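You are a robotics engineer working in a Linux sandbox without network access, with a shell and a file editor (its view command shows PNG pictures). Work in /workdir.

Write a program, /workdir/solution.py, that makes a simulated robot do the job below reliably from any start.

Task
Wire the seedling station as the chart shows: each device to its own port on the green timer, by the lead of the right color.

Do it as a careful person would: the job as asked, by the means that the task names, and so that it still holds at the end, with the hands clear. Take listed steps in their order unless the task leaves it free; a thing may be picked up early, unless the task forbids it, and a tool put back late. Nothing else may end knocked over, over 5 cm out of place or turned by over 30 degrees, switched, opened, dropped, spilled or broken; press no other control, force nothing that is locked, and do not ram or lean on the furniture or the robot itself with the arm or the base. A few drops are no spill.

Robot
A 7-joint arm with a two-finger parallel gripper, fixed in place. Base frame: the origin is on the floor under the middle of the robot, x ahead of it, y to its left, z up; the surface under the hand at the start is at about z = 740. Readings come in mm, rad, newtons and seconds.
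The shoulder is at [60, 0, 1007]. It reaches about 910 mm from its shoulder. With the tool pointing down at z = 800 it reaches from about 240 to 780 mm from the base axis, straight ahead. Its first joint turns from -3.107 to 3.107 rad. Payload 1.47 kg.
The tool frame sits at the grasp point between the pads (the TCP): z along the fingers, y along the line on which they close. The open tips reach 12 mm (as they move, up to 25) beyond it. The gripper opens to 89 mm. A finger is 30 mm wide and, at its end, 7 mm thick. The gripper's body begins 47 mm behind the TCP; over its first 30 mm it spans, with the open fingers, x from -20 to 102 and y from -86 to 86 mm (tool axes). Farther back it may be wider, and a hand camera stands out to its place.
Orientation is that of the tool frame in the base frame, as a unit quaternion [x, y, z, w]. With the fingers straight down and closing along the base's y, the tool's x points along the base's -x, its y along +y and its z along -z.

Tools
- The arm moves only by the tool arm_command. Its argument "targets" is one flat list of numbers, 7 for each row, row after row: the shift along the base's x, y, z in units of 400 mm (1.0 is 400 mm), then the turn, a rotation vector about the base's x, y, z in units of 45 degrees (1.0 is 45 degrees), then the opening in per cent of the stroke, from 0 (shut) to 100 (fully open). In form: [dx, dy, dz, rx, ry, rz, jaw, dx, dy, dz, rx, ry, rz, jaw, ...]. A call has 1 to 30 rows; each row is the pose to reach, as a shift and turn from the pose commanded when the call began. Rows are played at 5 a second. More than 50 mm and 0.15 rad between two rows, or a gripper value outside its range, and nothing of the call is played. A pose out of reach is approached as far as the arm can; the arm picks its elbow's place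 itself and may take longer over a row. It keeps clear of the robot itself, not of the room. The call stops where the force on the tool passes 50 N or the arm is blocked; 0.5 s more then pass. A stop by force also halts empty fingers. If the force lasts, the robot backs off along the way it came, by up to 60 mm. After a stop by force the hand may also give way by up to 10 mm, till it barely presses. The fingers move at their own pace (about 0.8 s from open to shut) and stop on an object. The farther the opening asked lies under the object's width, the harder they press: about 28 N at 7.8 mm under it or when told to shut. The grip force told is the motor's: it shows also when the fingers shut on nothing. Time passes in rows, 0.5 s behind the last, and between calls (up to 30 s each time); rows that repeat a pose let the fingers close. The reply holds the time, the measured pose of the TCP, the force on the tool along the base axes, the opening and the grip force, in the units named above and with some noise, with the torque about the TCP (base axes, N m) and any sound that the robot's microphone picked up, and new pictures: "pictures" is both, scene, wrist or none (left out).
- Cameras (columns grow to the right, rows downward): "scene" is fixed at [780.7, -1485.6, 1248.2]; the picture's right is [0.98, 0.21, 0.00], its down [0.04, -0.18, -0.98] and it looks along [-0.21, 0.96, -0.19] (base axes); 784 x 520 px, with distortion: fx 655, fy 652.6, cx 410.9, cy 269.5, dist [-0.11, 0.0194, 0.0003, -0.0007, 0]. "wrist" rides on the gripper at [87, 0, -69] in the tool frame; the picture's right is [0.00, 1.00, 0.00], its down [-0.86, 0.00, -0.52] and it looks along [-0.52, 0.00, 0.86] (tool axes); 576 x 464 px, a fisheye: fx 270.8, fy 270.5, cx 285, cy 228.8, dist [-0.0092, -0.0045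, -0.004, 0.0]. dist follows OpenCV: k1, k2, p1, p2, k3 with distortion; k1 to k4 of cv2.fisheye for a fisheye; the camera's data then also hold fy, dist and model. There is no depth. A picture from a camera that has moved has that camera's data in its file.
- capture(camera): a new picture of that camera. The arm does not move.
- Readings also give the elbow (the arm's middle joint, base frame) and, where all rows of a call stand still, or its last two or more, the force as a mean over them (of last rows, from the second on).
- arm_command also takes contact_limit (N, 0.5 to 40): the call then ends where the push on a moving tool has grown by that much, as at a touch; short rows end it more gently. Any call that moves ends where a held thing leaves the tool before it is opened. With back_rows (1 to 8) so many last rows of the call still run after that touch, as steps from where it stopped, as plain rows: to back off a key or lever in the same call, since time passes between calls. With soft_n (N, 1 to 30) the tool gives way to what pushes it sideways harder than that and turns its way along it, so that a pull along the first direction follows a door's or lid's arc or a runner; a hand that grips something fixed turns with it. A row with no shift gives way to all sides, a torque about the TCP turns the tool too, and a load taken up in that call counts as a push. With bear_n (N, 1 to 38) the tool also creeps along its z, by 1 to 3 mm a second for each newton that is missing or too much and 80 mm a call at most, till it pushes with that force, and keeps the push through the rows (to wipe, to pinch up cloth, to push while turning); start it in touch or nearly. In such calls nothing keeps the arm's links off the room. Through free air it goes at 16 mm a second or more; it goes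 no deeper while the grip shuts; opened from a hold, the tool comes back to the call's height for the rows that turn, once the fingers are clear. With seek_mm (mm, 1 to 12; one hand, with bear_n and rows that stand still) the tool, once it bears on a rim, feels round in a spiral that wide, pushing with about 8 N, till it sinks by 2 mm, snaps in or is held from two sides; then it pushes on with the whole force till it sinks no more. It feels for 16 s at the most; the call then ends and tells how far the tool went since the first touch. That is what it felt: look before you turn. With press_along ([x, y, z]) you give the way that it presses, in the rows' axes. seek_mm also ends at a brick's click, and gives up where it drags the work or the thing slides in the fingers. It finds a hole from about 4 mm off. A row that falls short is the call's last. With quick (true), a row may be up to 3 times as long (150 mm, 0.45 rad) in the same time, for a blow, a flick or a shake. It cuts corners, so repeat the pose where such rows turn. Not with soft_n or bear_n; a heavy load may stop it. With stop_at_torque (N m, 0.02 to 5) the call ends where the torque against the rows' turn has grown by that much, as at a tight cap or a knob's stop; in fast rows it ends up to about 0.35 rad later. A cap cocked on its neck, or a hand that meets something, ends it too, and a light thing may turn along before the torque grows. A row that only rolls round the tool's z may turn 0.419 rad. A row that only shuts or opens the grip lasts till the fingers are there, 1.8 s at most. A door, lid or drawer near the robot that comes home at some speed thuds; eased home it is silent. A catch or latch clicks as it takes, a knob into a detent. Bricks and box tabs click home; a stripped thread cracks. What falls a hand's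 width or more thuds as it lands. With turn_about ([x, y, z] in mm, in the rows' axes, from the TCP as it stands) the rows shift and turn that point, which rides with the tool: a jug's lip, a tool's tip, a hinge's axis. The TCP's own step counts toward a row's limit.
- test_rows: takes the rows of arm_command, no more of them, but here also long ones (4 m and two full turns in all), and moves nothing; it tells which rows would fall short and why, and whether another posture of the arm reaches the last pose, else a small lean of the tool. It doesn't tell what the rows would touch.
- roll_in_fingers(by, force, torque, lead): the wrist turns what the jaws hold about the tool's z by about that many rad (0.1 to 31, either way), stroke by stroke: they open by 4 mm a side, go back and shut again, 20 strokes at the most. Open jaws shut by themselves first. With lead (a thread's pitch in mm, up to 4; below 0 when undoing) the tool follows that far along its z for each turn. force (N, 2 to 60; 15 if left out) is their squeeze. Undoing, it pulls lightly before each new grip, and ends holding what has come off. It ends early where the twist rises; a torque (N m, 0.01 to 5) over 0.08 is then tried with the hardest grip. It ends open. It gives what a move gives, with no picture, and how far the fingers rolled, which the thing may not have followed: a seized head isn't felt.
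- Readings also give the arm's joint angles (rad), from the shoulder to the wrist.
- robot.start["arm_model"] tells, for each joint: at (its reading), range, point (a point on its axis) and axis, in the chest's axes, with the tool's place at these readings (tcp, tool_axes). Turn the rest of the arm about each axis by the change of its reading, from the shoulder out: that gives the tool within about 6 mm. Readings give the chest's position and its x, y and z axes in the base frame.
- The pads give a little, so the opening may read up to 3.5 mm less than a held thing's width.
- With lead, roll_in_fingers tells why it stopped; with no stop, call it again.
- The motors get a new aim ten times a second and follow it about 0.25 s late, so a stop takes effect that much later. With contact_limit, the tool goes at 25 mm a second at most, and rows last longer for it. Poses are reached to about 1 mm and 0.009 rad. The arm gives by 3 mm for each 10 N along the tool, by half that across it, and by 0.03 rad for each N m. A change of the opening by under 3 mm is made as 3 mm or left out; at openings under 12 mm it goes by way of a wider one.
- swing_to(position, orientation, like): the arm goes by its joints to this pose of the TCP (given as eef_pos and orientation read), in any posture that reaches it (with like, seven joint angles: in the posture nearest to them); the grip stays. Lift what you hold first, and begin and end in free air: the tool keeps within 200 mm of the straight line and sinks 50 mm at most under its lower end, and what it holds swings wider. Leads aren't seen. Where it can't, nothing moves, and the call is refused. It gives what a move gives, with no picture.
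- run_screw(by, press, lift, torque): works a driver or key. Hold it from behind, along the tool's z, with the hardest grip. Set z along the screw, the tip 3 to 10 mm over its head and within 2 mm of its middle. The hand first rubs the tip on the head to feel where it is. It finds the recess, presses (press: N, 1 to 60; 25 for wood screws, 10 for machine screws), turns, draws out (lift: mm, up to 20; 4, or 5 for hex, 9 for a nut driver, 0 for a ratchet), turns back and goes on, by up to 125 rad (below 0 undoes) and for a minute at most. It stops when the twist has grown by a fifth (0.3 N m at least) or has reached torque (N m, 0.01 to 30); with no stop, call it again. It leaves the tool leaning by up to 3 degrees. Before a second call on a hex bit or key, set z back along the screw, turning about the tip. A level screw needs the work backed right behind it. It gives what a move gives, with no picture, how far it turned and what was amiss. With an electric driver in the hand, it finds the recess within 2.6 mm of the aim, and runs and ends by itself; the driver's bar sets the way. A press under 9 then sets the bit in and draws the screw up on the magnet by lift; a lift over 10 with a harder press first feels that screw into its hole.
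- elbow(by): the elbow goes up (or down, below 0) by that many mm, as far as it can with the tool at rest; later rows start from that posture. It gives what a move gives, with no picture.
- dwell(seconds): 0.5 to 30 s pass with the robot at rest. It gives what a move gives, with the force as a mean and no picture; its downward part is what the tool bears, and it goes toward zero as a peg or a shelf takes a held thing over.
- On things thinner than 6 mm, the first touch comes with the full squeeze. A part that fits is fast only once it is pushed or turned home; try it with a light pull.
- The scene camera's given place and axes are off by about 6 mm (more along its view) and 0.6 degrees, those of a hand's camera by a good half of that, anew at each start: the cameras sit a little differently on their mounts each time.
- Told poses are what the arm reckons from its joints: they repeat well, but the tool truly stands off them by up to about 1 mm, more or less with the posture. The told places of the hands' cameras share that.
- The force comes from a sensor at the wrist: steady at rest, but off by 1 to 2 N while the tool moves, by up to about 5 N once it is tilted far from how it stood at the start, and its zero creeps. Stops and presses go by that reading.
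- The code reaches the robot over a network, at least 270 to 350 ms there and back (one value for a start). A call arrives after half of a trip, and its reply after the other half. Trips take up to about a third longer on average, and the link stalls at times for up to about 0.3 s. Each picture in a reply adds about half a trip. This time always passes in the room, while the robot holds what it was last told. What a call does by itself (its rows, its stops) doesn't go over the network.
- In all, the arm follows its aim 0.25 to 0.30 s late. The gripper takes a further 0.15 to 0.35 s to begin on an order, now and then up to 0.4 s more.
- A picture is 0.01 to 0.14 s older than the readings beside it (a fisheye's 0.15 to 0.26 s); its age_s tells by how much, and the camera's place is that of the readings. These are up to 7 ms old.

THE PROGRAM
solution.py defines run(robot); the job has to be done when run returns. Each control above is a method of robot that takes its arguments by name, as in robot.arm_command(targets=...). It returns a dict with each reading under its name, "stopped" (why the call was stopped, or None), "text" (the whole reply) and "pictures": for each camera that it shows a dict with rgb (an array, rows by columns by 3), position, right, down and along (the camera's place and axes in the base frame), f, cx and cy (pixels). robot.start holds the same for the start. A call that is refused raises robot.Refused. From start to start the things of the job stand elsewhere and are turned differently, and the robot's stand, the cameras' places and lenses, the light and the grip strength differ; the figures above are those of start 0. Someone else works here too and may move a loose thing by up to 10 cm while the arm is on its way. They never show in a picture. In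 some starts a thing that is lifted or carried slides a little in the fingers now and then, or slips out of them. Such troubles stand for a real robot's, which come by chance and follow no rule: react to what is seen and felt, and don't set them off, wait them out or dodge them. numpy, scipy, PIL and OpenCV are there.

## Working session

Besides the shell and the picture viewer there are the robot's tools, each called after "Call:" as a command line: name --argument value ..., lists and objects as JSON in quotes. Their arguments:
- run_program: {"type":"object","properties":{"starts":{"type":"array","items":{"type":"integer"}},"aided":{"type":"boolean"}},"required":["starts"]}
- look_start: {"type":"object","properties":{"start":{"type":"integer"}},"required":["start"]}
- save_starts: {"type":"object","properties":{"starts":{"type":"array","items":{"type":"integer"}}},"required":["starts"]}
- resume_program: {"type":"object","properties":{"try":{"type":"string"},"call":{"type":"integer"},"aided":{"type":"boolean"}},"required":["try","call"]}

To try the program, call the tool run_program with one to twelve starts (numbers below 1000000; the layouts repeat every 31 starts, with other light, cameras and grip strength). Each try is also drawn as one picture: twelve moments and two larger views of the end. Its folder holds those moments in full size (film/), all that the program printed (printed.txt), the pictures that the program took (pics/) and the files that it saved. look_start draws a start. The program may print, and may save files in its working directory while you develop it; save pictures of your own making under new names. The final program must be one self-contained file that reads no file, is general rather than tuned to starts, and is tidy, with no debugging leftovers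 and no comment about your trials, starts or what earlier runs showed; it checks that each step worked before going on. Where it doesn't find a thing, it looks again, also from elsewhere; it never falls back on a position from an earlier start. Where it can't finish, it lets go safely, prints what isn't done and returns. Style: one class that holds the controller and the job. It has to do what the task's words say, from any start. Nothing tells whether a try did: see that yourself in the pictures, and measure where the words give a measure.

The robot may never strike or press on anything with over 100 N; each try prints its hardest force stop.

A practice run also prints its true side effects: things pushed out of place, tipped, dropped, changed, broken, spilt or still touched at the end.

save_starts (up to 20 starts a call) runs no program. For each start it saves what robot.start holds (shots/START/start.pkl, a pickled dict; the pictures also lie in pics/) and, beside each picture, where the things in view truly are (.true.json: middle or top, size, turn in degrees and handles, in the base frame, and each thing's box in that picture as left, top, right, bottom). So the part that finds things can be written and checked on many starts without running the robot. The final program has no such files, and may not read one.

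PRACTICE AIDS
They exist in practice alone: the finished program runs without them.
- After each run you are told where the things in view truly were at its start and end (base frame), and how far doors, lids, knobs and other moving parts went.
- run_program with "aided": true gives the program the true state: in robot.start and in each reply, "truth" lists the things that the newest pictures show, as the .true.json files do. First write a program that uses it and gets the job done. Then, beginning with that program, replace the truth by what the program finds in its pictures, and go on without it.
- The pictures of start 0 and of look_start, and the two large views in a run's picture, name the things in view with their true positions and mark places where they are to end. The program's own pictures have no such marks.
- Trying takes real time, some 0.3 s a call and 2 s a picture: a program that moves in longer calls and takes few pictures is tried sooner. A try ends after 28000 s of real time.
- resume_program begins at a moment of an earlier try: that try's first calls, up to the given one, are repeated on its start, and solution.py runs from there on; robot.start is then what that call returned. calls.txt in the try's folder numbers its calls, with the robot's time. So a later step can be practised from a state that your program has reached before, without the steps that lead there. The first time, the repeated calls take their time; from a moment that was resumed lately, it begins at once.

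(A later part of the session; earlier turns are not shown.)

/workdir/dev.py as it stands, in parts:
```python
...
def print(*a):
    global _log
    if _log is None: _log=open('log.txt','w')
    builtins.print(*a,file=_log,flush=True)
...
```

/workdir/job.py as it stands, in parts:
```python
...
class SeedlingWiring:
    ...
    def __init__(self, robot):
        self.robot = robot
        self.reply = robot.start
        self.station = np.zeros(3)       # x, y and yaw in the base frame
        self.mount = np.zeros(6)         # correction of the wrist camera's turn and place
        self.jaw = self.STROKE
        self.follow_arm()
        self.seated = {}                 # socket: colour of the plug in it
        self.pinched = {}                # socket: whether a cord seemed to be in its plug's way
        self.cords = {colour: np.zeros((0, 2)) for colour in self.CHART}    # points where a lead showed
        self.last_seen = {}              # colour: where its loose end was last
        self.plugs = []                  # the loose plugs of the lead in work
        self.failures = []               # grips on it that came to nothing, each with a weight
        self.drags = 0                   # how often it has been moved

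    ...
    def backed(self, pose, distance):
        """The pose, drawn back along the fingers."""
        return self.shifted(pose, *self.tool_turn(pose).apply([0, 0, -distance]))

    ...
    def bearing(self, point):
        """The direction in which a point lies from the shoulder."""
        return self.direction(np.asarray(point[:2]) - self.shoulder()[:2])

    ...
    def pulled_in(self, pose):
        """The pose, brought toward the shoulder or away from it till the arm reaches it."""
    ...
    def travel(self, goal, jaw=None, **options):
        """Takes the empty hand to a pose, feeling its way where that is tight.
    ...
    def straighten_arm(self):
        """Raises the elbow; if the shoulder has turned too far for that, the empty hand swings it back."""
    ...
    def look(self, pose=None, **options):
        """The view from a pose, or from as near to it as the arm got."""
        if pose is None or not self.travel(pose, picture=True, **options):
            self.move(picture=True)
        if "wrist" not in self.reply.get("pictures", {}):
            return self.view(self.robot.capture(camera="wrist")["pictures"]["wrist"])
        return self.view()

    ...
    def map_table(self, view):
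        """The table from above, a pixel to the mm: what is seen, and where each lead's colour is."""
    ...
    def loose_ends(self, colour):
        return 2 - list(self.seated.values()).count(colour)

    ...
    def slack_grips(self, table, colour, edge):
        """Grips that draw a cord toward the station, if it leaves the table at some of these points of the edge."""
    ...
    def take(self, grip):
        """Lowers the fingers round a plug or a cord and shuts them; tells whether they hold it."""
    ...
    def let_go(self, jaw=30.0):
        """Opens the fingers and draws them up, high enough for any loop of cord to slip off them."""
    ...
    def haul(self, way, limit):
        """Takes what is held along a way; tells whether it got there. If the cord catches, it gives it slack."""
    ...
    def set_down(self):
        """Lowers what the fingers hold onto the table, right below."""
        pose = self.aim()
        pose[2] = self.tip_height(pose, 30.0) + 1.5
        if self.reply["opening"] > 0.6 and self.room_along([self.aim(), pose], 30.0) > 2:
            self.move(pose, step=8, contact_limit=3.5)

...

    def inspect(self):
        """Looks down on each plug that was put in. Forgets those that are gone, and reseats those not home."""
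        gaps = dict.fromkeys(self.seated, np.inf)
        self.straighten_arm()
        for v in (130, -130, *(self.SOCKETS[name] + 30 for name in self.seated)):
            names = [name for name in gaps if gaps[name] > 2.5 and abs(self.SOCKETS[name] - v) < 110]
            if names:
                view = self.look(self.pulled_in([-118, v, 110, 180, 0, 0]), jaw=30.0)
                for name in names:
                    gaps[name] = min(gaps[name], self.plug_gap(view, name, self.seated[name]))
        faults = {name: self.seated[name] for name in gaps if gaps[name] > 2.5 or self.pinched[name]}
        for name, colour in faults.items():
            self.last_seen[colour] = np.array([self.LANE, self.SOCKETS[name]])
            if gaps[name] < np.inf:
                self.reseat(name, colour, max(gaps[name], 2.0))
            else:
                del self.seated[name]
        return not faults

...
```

```bash
cd /workdir && python - <<'E'
import cv2, numpy as np
a=[cv2.imread(f'runs/043_start633/pics/{n}_wrist.png')[:300,40:536] for n in (443,460,472,487)]
cv2.imwrite('v/c.png',np.vstack([np.hstack(a[:2]),np.hstack(a[2:])]))
p='parts/70_job.py'; s=open(p).read()
a=s.index('        self.failures = []\n        for _ in range(4 if len(edge)'); b=s.index('    def inspect(')
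s=s[:a]+'''        if not len(edge):
            return
        self.failures, middle = [], (-100, edge[:, 1].mean())
        lookout = self.pulled_in([*middle, 150, self.bearing(middle) + 20, 0, 0])
        for _ in range(6):
            self.straighten_arm()
            table = self.map_table(self.look(lookout, jaw=self.STROKE))
            grips = [grip for colour in self.CHART if not self.loose_ends(colour)
                     for grip in self.slack_grips(table, colour, edge)]
            if not grips:
                return
            grip = min(grips, key=lambda grip: grip.cost)
            self.failures.append((grip, 2.0))
            if self.travel(self.backed(grip.pose, self.HOVER), jaw=grip.jaw) and self.take(grip):
                self.haul(grip.way, 5)
                self.set_down()
            self.let_go()
        print("Not done: a cord may still hang over the table's edge, by the robot's stand.")

'''+s[b:]
open(p,'w').write(s)
E
bash build.sh && cp job.py solution_v13.py && cp -r parts parts_v13 && cp job.py solution.py && python -c "import solution" && awk 'length>120' solution.py | wc -l && diff solution_v12.py solution.py; python -c "print([(n,n%31) for n in (719,726,736,738,739,742,750,757,767,769,770,773)])"
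```

```text
0
57a58
>     STAND = np.array([(-200.0, 160, -213, 213, 0, 740)])    # a solid in the base frame
839a841,856
>     def cord_holds(self, table, bit, thorough):
>         """The least slanted ways to hold a bit of cord (u, v, yaw), as (pose, opening, cost)."""
>         holds = []
>         for skew, lean in product((0, -35, 35), (0, 10, 20)):
>             jaw = 22.0 + abs(skew) / 2.5
>             points = self.footprint(bit[:2], bit[2] + skew, jaw)
>             beside = abs((points - bit[:2]) @ self.heading(bit[2] + 90)) > 7
>             clutter = (self.on_map(table.taken, points[beside]) > 0.6).sum()
>             for back, tilt in product((0, 180), {lean, -lean}) if clutter < (150 if thorough else 12) else ():
>                 pose, room = self.grip_pose(bit[:2], (bit[2] + skew + back, tilt, 0), jaw, 0.0)
>                 if room > 6:
>                     holds.append((pose, jaw, abs(skew) / 30 + lean / 10 + 12 / room + clutter / 30))
>             if holds:
>                 break
>         return holds
> 
847,862c864,879
<             if aloft or not 50 < leash < self.lead_length(colour) - 120:
<                 continue
<             for skew, lean in product((0, -35, 35), (0, 10, 20)):
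<                 jaw = 22.0 + abs(skew) / 2.5
<                 points = self.footprint(bit[:2], bit[2] + skew, jaw)
<                 beside = abs((points - bit[:2]) @ self.heading(bit[2] + 90)) > 7
<                 clutter = (self.on_map(table.taken, points[beside]) > 0.6).sum()
<                 options = []
<                 for back, tilt in product((0, 180), {lean, -lean}) if clutter < (150 if thorough else 12) else ():
<                     pose, room = self.grip_pose(bit[:2], (bit[2] + skew + back, tilt, 0), jaw, 0.0)
<                     if room > 6:
<                         cost = 6 + abs(leash - 70) / 100 + abs(skew) / 30 + lean / 10 + 12 / room + clutter / 30
<                         options.append(self.new_grip("cord", plugs[index], pose, jaw, cost, leash))
<                 yield from options
<                 if options:
<                     break
---
>             if not aloft and 50 < leash < self.lead_length(colour) - 120:
>                 for pose, jaw, cost in self.cord_holds(table, bit, thorough):
>                     yield self.new_grip("cord", plugs[index], pose, jaw, cost + 6 + abs(leash - 70) / 100, leash)
> 
>     def slack_grips(self, table, colour, edge):
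>         """Grips that draw a cord toward the station, if it leaves the table at some of these points of the edge."""
>         exits = edge[self.on_map(table.colours[colour], edge) > 0.6]
>         for bit in self.find_cord(table, colour) if len(exits) > 2 else ():
>             apart = np.linalg.norm(exits - bit[:2], axis=1).min()
>             for pose, jaw, cost in self.cord_holds(table, bit, True) if apart < 70 else ():
>                 grip = self.new_grip("cord", None, pose, jaw, cost + apart / 20)
>                 lifted = self.shifted(self.wound(pose), dh=self.DRAG_HEIGHT - pose[2])
>                 goal = self.within_stops(np.r_[self.LANE + 25, lifted[1:]], 0)
>                 grip.way = [lifted, goal]
>                 if self.room_along([*grip.way, self.shifted(goal, dh=8 - goal[2])], 32.0) > 6:
>                     yield grip
1301a1319,1342
>     def draw_in_slack(self):
>         """Where the robot's stand is close to the table, draws in the cords that hang over the edge toward it."""
>         origin, frame = self.station_frame()
>         edge = self.grid([self.BENCH[0] + 2], np.arange(*self.BENCH[2:]), [0]).reshape(-1, 3)
>         edge = edge[self.distance_to(self.STAND, origin + frame.apply(edge)) < 70, :2]
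>         if not len(edge):
>             return
>         self.failures, middle = [], (-100, edge[:, 1].mean())
>         lookout = self.pulled_in([*middle, 150, self.bearing(middle) + 20, 0, 0])
>         for _ in range(6):
>             self.straighten_arm()
>             table = self.map_table(self.look(lookout, jaw=self.STROKE))
>             grips = [grip for colour in self.CHART if not self.loose_ends(colour)
>                      for grip in self.slack_grips(table, colour, edge)]
>             if not grips:
>                 return
>             grip = min(grips, key=lambda grip: grip.cost)
>             self.failures.append((grip, 2.0))
>             if self.travel(self.backed(grip.pose, self.HOVER), jaw=grip.jaw) and self.take(grip):
>                 self.haul(grip.way, 5)
>                 self.set_down()
>             self.let_go()
>         print("Not done: a cord may still hang over the table's edge, by the robot's stand.")
> 
1325a1367
>             self.draw_in_slack()
[(719, 6), (726, 13), (736, 23), (738, 25), (739, 26), (742, 29), (750, 6), (757, 13), (767, 23), (769, 25), (770, 26), (773, 29)]
```

View /workdir/v/c.png

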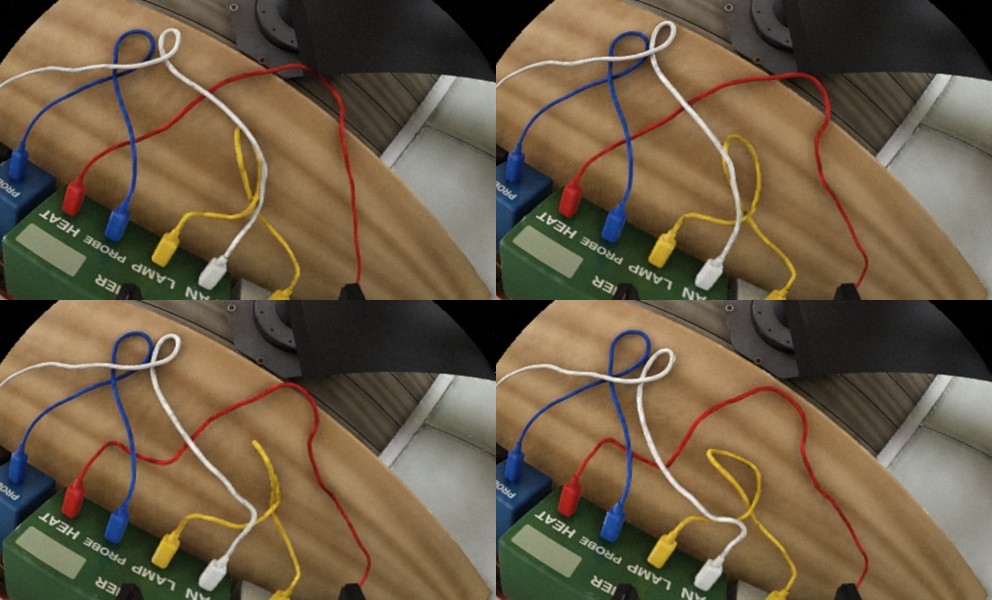

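```bash
cd /workdir; ls; cmp solution.py solution_v13.py && echo same; wc solution.py; ls runs | tail -8
```

```text
__pycache__
an.sh
br.py
br.sh
build.sh
cal0.py
call.txt
cs.py
depth.py
dev.py
devsol.py
exp.py
exp_base.py
firsts.py
geo.py
held.pkl
held.py
job.py
last2.py
mont.py
ortho.py
p.sh
parts
parts_v10
parts_v11
parts_v12
parts_v13
parts_v2
parts_v3
parts_v5
parts_v6
parts_v7
parts_v8
parts_v9
ph.py
pics
plate.py
proto.py
res.py
resume529.py
resume633.py
runs
sheet.py
sheet2.py
shots
show.py
solution.py
solution_v10.py
solution_v11.py
solution_v12.py
solution_v13.py
solution_v9.py
st0.pkl
st0.py
start0
sv.py
t1.py
t10.py
t11.py
t12.py
t13.py
t14.py
t15.py
t16.py
t17.py
t18.py
t19.py
t2.py
t20.py
t3.py
t4.py
t5.py
t6.py
t7.py
t8.py
t9.py
tg.py
tp.py
v
wire.py
wr.py
same
 1391  9000 75811 solution.py
042_start637
042_start638
042_start639
042_start640
042_start641
042_start642
042_start644
043_start633
```

```bash
cd /workdir; sed -n 1,420p solution.py
```

```text
"""Wires the seedling station: four leads, each from a timer port to its device.

Places are given in the station's frame, in mm: u into the front faces, v to
the left along them, h above the table, from the foot of the timer's front.
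A hand pose is (u, v, h, yaw, tilt, roll) of the point that holds a plug's axis.
Yaw is where a held plug points, tilt leans the finger tips that way, and roll
leans them to the left of it (degrees).
"""
from contextlib import suppress
from functools import lru_cache
from itertools import product
from types import SimpleNamespace

import cv2
import numpy as np
from scipy import ndimage
from scipy.optimize import least_squares, minimize
from scipy.sparse.csgraph import dijkstra
from scipy.spatial.distance import cdist
from scipy.spatial.transform import Rotation


class SeedlingWiring:
    # The station: its sockets from left to right, and the wiring on its chart.
    SOCKETS = {"heat mat": 236.5, "grow lamp": 157.5, "timer FAN": 78.0, "timer LAMP": 26.0,
               "timer PROBE": -26.0, "timer HEAT": -78.0, "soil probe": -157.5, "fan": -236.5}
    CHART = {"yellow": ("timer LAMP", "grow lamp"), "red": ("timer HEAT", "heat mat"),
             "blue": ("timer PROBE", "soil probe"), "white": ("timer FAN", "fan")}
    SOCKET_HEIGHT = 40.0
    TABLE_Z = 740.0
    BENCH = (-195.0, 300.0, -580.0, 590.0)
    # Solids as (u0, u1, v0, v1, h0, h1).
    CHART_ZONE = np.array([(172 + 0.3 * h, 400, -460, 150, h, h + 40) for h in range(0, 280, 40)])
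    SOLIDS = np.array([
        (0, 80, -108, 108, 0, 115),       # timer
        (0, 60, 204, 269, 0, 76),         # heat mat controller
        (0, 80, 125, 190, 0, 76),         # lamp base
        (0, 80, -190, -125, 0, 76),       # probe box
        (0, 80, -269, -204, 0, 76),       # fan base
        (33, 70, -291, -182, 100, 162),   # fan ring
        (33, 70, -278, -195, 76, 186),
        (102, 184, -197, -115, 0, 72),    # pot
        (50, 150, -163, -151, 72, 135),   # probe wire
        (48, 110, 150, 165, 76, 190),     # lamp arm
        (100, 330, 150, 165, 160, 340),
        (185, 380, 165, 308, 0, 62),      # seed tray
        (26, 54, 269, 290, 0, 7),         # screw tabs
        (26, 54, -290, -269, 0, 7),
    ], float)

    # A lead. Its plug's body, sleeve and first bit of cord as (back, front, half width, heights).
    CORD_RADIUS = 2.0
    PLUG_WIDTH = 16.0
    PLUG_SHAPE = ((-15, 15, 8, (0, 4, 8, 12, 16)), (-26, -15, 4, (6, 10)), (-36, -26, 2, (7,)))

    # The robot.
    SHOULDER = np.array([60.0, 0.0, 1007.0])
    STAND = np.array([(-200.0, 160, -213, 213, 0, 740)])    # a solid in the base frame
    GRIP_DEPTH = 20.5    # from the TCP to a held plug's axis
    TIP_DEPTH = 25.0     # from the TCP to the tips, at small openings
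    STROKE = 89.0
    TILT = 15.0
    SETBACK = 6.0        # from a plug's middle back to where it is held
    PIN_REACH = 31.5     # from there to the tip of its pin
    HOVER = 60.0         # how far from a grip the hand takes its last look
    DRAG_HEIGHT = 30.0
    LANE = -120.0        # u of the free lane in front of the station
    INNER_LANE = -70.0   # farther from the table's edge, for a plug that has no other one trailing

    def __init__(self, robot):
        self.robot = robot
        self.reply = robot.start
        self.station = np.zeros(3)       # x, y and yaw in the base frame
        self.mount = np.zeros(6)         # correction of the wrist camera's turn and place
        self.jaw = self.STROKE
        self.follow_arm()
        self.seated = {}                 # socket: colour of the plug in it
        self.pinched = {}                # socket: whether a cord seemed to be in its plug's way
        self.cords = {colour: np.zeros((0, 2)) for colour in self.CHART}    # points where a lead showed
        self.last_seen = {}              # colour: where its loose end was last
        self.plugs = []                  # the loose plugs of the lead in work
        self.failures = []               # grips on it that came to nothing, each with a weight
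        self.drags = 0                   # how often it has been moved

    # ------------------------------------------------------------------ frames

    @staticmethod
    def heading(yaw):
        return np.array([np.cos(np.radians(yaw)), np.sin(np.radians(yaw))])

    @staticmethod
    def direction(way):
        return np.degrees(np.arctan2(way[..., 1], way[..., 0]))

    @staticmethod
    def wrap(angle):
        return (angle + 180.0) % 360.0 - 180.0

    @staticmethod
    def tool_turn(pose):
        return Rotation.from_euler("ZXY", [pose[3], pose[5], 180.0 - pose[4]], degrees=True)

    @staticmethod
    def shifted(pose, du=0.0, dv=0.0, dh=0.0):
        return pose + np.array([du, dv, dh, 0, 0, 0])

    def backed(self, pose, distance):
        """The pose, drawn back along the fingers."""
        return self.shifted(pose, *self.tool_turn(pose).apply([0, 0, -distance]))

    def station_frame(self, station=None):
        x, y, yaw = self.station if station is None else station
        return np.array([x, y, self.TABLE_Z]), Rotation.from_euler("z", yaw, degrees=True)

    def to_base(self, pose):
        """The TCP's place and turn in the base frame for a hand pose."""
        origin, frame = self.station_frame()
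        turn = frame * self.tool_turn(pose)
        return origin + frame.apply(pose[:3]) - turn.apply([0, 0, self.GRIP_DEPTH]), turn

    def to_pose(self, place, turn):
        origin, frame = self.station_frame()
        yaw, roll, pitch = (frame.inv() * turn).as_euler("ZXY", degrees=True)
        near = self.aim_yaw - self.station[2]
        point = frame.inv().apply(place + turn.apply([0, 0, self.GRIP_DEPTH]) - origin)
        return np.r_[point, near + self.wrap(yaw - near), self.wrap(180.0 - pitch), roll]

    def aim(self):
        return self.to_pose(self.aim_place, self.aim_turn)

    def measured(self):
        return self.to_pose(np.array(self.reply["eef_pos"]),
                            Rotation.from_quat(self.reply["orientation"]))

    def follow_arm(self):
        """Takes the measured pose as the aim, with the whole turns that the last joint has made."""
        self.aim_place = np.array(self.reply["eef_pos"], float)
        self.aim_turn = Rotation.from_quat(self.reply["orientation"])
        yaw = self.aim_turn.as_euler("ZXY", degrees=True)[0]
        near = self.direction(self.aim_place - self.SHOULDER) + 180 - np.degrees(self.reply["joint angles"][6])
        self.aim_yaw = near + self.wrap(yaw - near)

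    def wrench(self):
        """The force on the tool and the torque about the TCP (N mm), along the station's axes."""
        force = self.reply.get("mean force", self.reply["force"])
        return self.station_frame()[1].inv().apply([force, 1000 * np.array(self.reply["torque"])])

    def shoulder(self):
        (x, y), (cos, sin) = self.SHOULDER[:2] - self.station[:2], self.heading(self.station[2])
        return np.array([cos * x + sin * y, cos * y - sin * x, self.SHOULDER[2] - self.TABLE_Z])

    def bearing(self, point):
        """The direction in which a point lies from the shoulder."""
        return self.direction(np.asarray(point[:2]) - self.shoulder()[:2])

    def wrist(self, pose):
        """The way from the shoulder to the wrist, and how far the arm stretches for it."""
        along = self.tool_turn(pose).apply([0, 0, 1])
        span = pose[:3] - (247 + self.GRIP_DEPTH) * along - self.shoulder()
        axial = span @ along
        return span, np.hypot(np.linalg.norm(span - axial * along) - 76, axial)

    def stop_yaw(self, pose):
        """The yaw at which the hand points along the forearm. The last joint's stops lie there and a turn on."""
        span, stretch = self.wrist(pose)
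        level, stretch = np.hypot(*span[:2]), np.clip(stretch, 100, 648)
        bend = 13 + np.degrees(np.arccos((351 ** 2 - 298 ** 2 + stretch ** 2) / (702 * stretch)))
        cos, sin = self.heading(np.degrees(np.arctan2(span[2], level - 60)) - bend)
        forearm = self.tool_turn(pose).inv().apply(np.r_[cos * span[:2] / level, sin])
        bearing = self.bearing(pose)
        return bearing + self.wrap(pose[3] - self.direction(-forearm) - bearing)

    def wound(self, pose, slack=9.0):
        """The pose with the whole turns of yaw that the last joint allows, nearest to the present.

        The elbow makes up for a little slack beyond the stops.
        """
        stop, now = self.stop_yaw(pose), self.aim()[3]
        offset = self.wrap(pose[3] - stop)
        yaws = [stop + turn for turn in (offset, offset + 360) if -slack <= turn <= 360 + slack]
        return np.r_[pose[:3], min(yaws, key=lambda yaw: abs(yaw - now)), pose[4:]]

    def within_stops(self, pose, margin):
        stop = self.stop_yaw(pose)
        return np.r_[pose[:3], np.clip(pose[3], stop + margin, stop + 360 - margin), pose[4:]]

    def in_reach(self, pose, slack=0.0):
        return 155 - slack < self.wrist(pose)[1] < 630 + slack

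    def pulled_in(self, pose):
        """The pose, brought toward the shoulder or away from it till the arm reaches it."""
        pose = np.array(pose, float)
        outward = self.heading(self.bearing(pose))
        for _ in range(100):
            if self.in_reach(pose, -10):
                break
            pose[:2] += outward * (5 if self.wrist(pose)[1] < 400 else -5)
        return pose

    # ------------------------------------------------------------------ room for the hand

    def hand_solids(self, jaw):
        """The hand's body and fingers as boxes in the tool frame, at an opening in mm."""
        half = jaw / 2
        tip = self.TIP_DEPTH - 13 * max(0.0, (jaw - 20) / 69) ** 2
        body = [(-38, 38, -52, 52, -160, -70), (-46, 46, -46, 46, -250, -160),
                (30, 103, -20, 20, -110, -47), (-66, -38, -22, 22, -140, -92)]
        fingers = [(-16, 16, *sorted((side * half, side * (half + reach))), top, bottom)
                   for side in (-1, 1)
                   for reach, top, bottom in ((7, tip - 20, tip), (14, tip - 48, tip - 16),
                                              (26, tip - 75, tip - 42), (45, -100, tip - 62))]
        return np.array(body, float), np.array(fingers, float)

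    @lru_cache(maxsize=None)
    def hand_points(self, jaw):
        """Points on the hand's surface, from the grip point, in the tool's axes."""
        points = []
        for box in np.vstack(self.hand_solids(jaw)).reshape(-1, 3, 2):
            ticks = [np.linspace(low, high, 2 + int((high - low) // 28)) for low, high in box]
            block = self.grid(*ticks).reshape(-1, 3)
            points.append(block[((block == box[:, 0]) | (block == box[:, 1])).any(1)])
        return np.vstack(points) - [0, 0, self.GRIP_DEPTH]

    def solids(self):
        """The station's solids and the plugs that are in it."""
        plugs = [(-42, 0, self.SOCKETS[name] - 9, self.SOCKETS[name] + 9, 31, 49) for name in self.seated]
        return np.vstack([self.SOLIDS, *plugs])

    @staticmethod
    def distance_to(boxes, points):
        squares = 0.0
        for axis in range(3):
            x = points[:, axis, None]
            squares += np.maximum(np.maximum(boxes[:, 2 * axis] - x, x - boxes[:, 2 * axis + 1]), 0) ** 2
        return np.sqrt(squares.min(1))

    def clearance(self, pose, jaw):
        """How far the hand stays from the station and its chart."""
        points = self.hand_points(round(jaw)) @ self.tool_turn(pose).as_matrix().T + pose[:3]
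        return self.distance_to(np.vstack([self.solids(), self.CHART_ZONE]), points).min()

    def room_along(self, poses, jaw):
        """The least clearance on a way; below 0 if a part of it is out of reach."""
        room = np.inf
        for start, goal in zip(poses, poses[1:]):
            change = goal - start
            count = 2 + int(max(np.linalg.norm(change[:3]) / 15, np.linalg.norm(change[3:]) / 8))
            for pose in np.linspace(start, goal, count)[1:]:
                room = min(room, self.clearance(pose, jaw) if self.in_reach(pose, 6) else -1)
                if room <= 0:
                    return room
        return room

    # ------------------------------------------------------------------ motion

    def move(self, *poses, jaw=None, step=45.0, rest=0, picture=False, **options):
        """Goes through the poses in straight lines; tells whether it got to the last."""
        self.jaw = self.jaw if jaw is None else jaw
        path, last = [], self.aim()
        for pose in poses:
            change = pose - last
            turn = np.radians(abs(change[3:]).sum())
            count = int(np.ceil(max((np.linalg.norm(change[:3]) + 25 * turn) / step, turn / 0.135)))
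            path += [last + change * (i + 1) / count for i in range(count)]
            last = pose
        path += [last] * max(rest, 2 * picture, not path)
        for first in range(0, len(path), 30):
            if picture and first + 30 >= len(path):
                options["pictures"] = "wrist"
            if not self.play(path[first:first + 30], **options):
                return False
        return True

    def play(self, path, pressing=False, **options):
        """Sends one call. The next one starts from the measured pose, unless a push is kept up."""
        goals = [self.to_base(pose) for pose in path]
        rows = [np.r_[(place - self.aim_place) / 400,
                      (turn * self.aim_turn.inv()).as_rotvec() / (np.pi / 4),
                      np.clip(100 * self.jaw / self.STROKE, 0, 100)] for place, turn in goals]
        self.reply = self.robot.arm_command(targets=np.ravel(rows).tolist(), **options)
        arrived = not self.reply["stopped"] and "out of reach" not in self.reply["text"]
        self.follow_arm()
        if arrived and pressing:
            self.aim_place, self.aim_turn = goals[-1]
        return arrived

    def in_lane(self, pose, lane=None):
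        """The nearest pose in a lane along the station that keeps the arm off the mast on the robot's left."""
        u, shoulder = lane or min(pose[0], self.LANE), self.shoulder()
        v = shoulder[1] + (u - shoulder[0]) * np.tan(np.radians(min(85 - self.station[2], 80)))
        return np.r_[u, min(pose[1], v), pose[2:5], 0]

    def routes(self, start, goal, heights, lane):
        """Ways from pose to pose that go up, along a lane or else straight over, and down; the shorter first."""
        for height in heights:
            up, over = (self.pulled_in(self.backed(p, max(0.0, height - p[2]))) for p in (start, goal))
            if not lane:
                yield [up, over, goal]
            for wide in (0, 40, 80):
                out, back = (self.pulled_in(self.shifted(p, dv=np.sign(p[1]) * wide * (p[0] > -30)))
                             for p in (up, over))
                leave, enter = (self.in_lane(np.r_[p[:2], height, p[3:]], lane) for p in (out, back))
                along = [self.within_stops(self.pulled_in(pose), 15) for pose in np.linspace(leave, enter, 5)]
                yield [up, out, *along, back, over, goal]

    def route(self, goal, heights, lane=None):
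        """The first way to a pose on which the hand is free, else the one with the most room: (room, way)."""
        start, best = self.aim(), (-np.inf, None)
        jaw = max(self.jaw, self.reply["opening"])
        enough = max(3.0, min(15.0, self.clearance(start, jaw), self.clearance(goal, jaw)) - 3)
        for way in self.routes(start, goal, heights, lane):
            room = self.room_along([start, *way], jaw)
            if room >= enough:
                return room, way
            if room >= best[0]:
                best = (room, way)
        return best

    def travel(self, goal, jaw=None, **options):
        """Takes the empty hand to a pose, feeling its way where that is tight.

        The hand narrows before it goes, and opens when it is there.
        """
        jaw = self.jaw if jaw is None else jaw
        self.jaw = min(self.jaw, jaw)
        goal = self.wound(np.array(goal, float))
        change = goal - self.aim()
        near = np.hypot(*change[:2]) < 70 and abs(change[3]) < 60
        room, way = self.route(goal, (50, 110, 170, 230)[not near:])
        care = {"contact_limit": 6} if room < 5 else {}
        if jaw > self.jaw:
            return self.move(*way, **care) and self.move(jaw=jaw, **options)
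        return self.move(*way, **care, **options)

    def raise_elbow(self):
        """Undoes the elbow's sideways drift, which else takes the arm to the mast or the first joint to its stop."""
        if 0.3 < abs(self.reply["joint angles"][2]) < 1.6:
            self.reply = self.robot.elbow(by=200)
            self.follow_arm()

    def straighten_arm(self):
        """Raises the elbow; if the shoulder has turned too far for that, the empty hand swings it back."""
        self.raise_elbow()
        if abs(self.reply["joint angles"][2]) > 1.1:
            pose = self.aim()
            offset = np.clip(pose[3] - self.bearing(pose), 30, 330)
            pose = self.pulled_in(self.in_lane(np.r_[pose[:2], 280, 0, 0, 0]))
            pose[3] = self.bearing(pose) + offset
            self.move(*self.route(pose, (110, 170))[1], contact_limit=6)
            like = [np.radians(self.direction(self.aim_place - self.SHOULDER)), 0, 0, 2, 0, 1,
                    np.radians(180 - offset)]
            with suppress(self.robot.Refused):
                self.reply = self.robot.swing_to(position=self.reply["eef_pos"], like=list(map(float, like)),
                                                 orientation=self.reply["orientation"])
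                self.follow_arm()

    # ------------------------------------------------------------------ camera

    def view(self, shot=None, station=None, mount=None):
        """A wrist picture with its corrected camera, in the station's frame."""
        shot = self.reply["pictures"]["wrist"] if shot is None else shot
        mount = self.mount if mount is None else mount
        origin, frame = self.station_frame(station)
        told = np.array([shot["right"], shot["down"], shot["along"]], float)
        axes = Rotation.from_rotvec(mount[:3]).as_matrix() @ told @ frame.as_matrix()
        eye = frame.inv().apply(shot["position"] + mount[3:] @ told - origin)
        return SimpleNamespace(shot=shot, rgb=shot["rgb"], axes=axes, eye=eye)

    def look(self, pose=None, **options):
        """The view from a pose, or from as near to it as the arm got."""
        if pose is None or not self.travel(pose, picture=True, **options):
            self.move(picture=True)
        if "wrist" not in self.reply.get("pictures", {}):
            return self.view(self.robot.capture(camera="wrist")["pictures"]["wrist"])
        return self.view()

    @staticmethod
    def lens(shot, angle):
        return angle * np.polyval([*shot["dist"][3::-1], 1.0], angle * angle)

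    def project(self, view, points):
        shot = view.shot
        x, y, z = np.moveaxis((points - view.eye) @ view.axes.T, -1, 0)
        radius = np.hypot(x, y) + 1e-9
        scale = self.lens(shot, np.minimum(np.arctan2(radius, z), 1.4)) / radius
        return np.stack([shot["cx"] + shot["f"] * scale * x, shot["cy"] + shot["fy"] * scale * y], -1)

    def rays(self, view, pixels):
        shot = view.shot
        x, y = (pixels[..., 0] - shot["cx"]) / shot["f"], (pixels[..., 1] - shot["cy"]) / shot["fy"]
        radius = np.hypot(x, y) + 1e-9
        angle = radius
        for _ in range(4):
            angle = angle * radius / self.lens(shot, np.minimum(angle, 1.4))
        side = np.sin(angle) / radius
        return np.stack([side * x, side * y, np.cos(angle)], -1) @ view.axes

    def sample(self, view, image, points):
        """An image's values where a grid of points shows in it."""
        pixels = self.project(view, points).astype(np.float32)
        return cv2.remap(image, pixels[..., 0], pixels[..., 1], cv2.INTER_LINEAR)

    @staticmethod
    def grid(us, vs, hs):
        return np.stack(np.meshgrid(us, vs, hs, indexing="ij"), -1).astype(float)

    @staticmethod
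    def above(value, level, width):
        """A soft threshold."""
        return 0.5 + 0.5 * np.tanh((value - level) / (2 * width))

    # ------------------------------------------------------------------ the station

    def guess_station(self, shot):
        """Fits the colours of the row of boxes to a picture: (score, [x, y, yaw])."""
        view = self.view(shot, station=np.zeros(3))
        image = cv2.GaussianBlur(view.rgb.astype(np.float32), (0, 0), 1.0) + 6
        r, g, b = np.log(image).transpose(2, 0, 1)
        light, above = image.mean(2), self.above
        wood = above(r - b, 0.35, 0.08) * above(r - g, 0.05, 0.04) * above(light, 45, 8)
```

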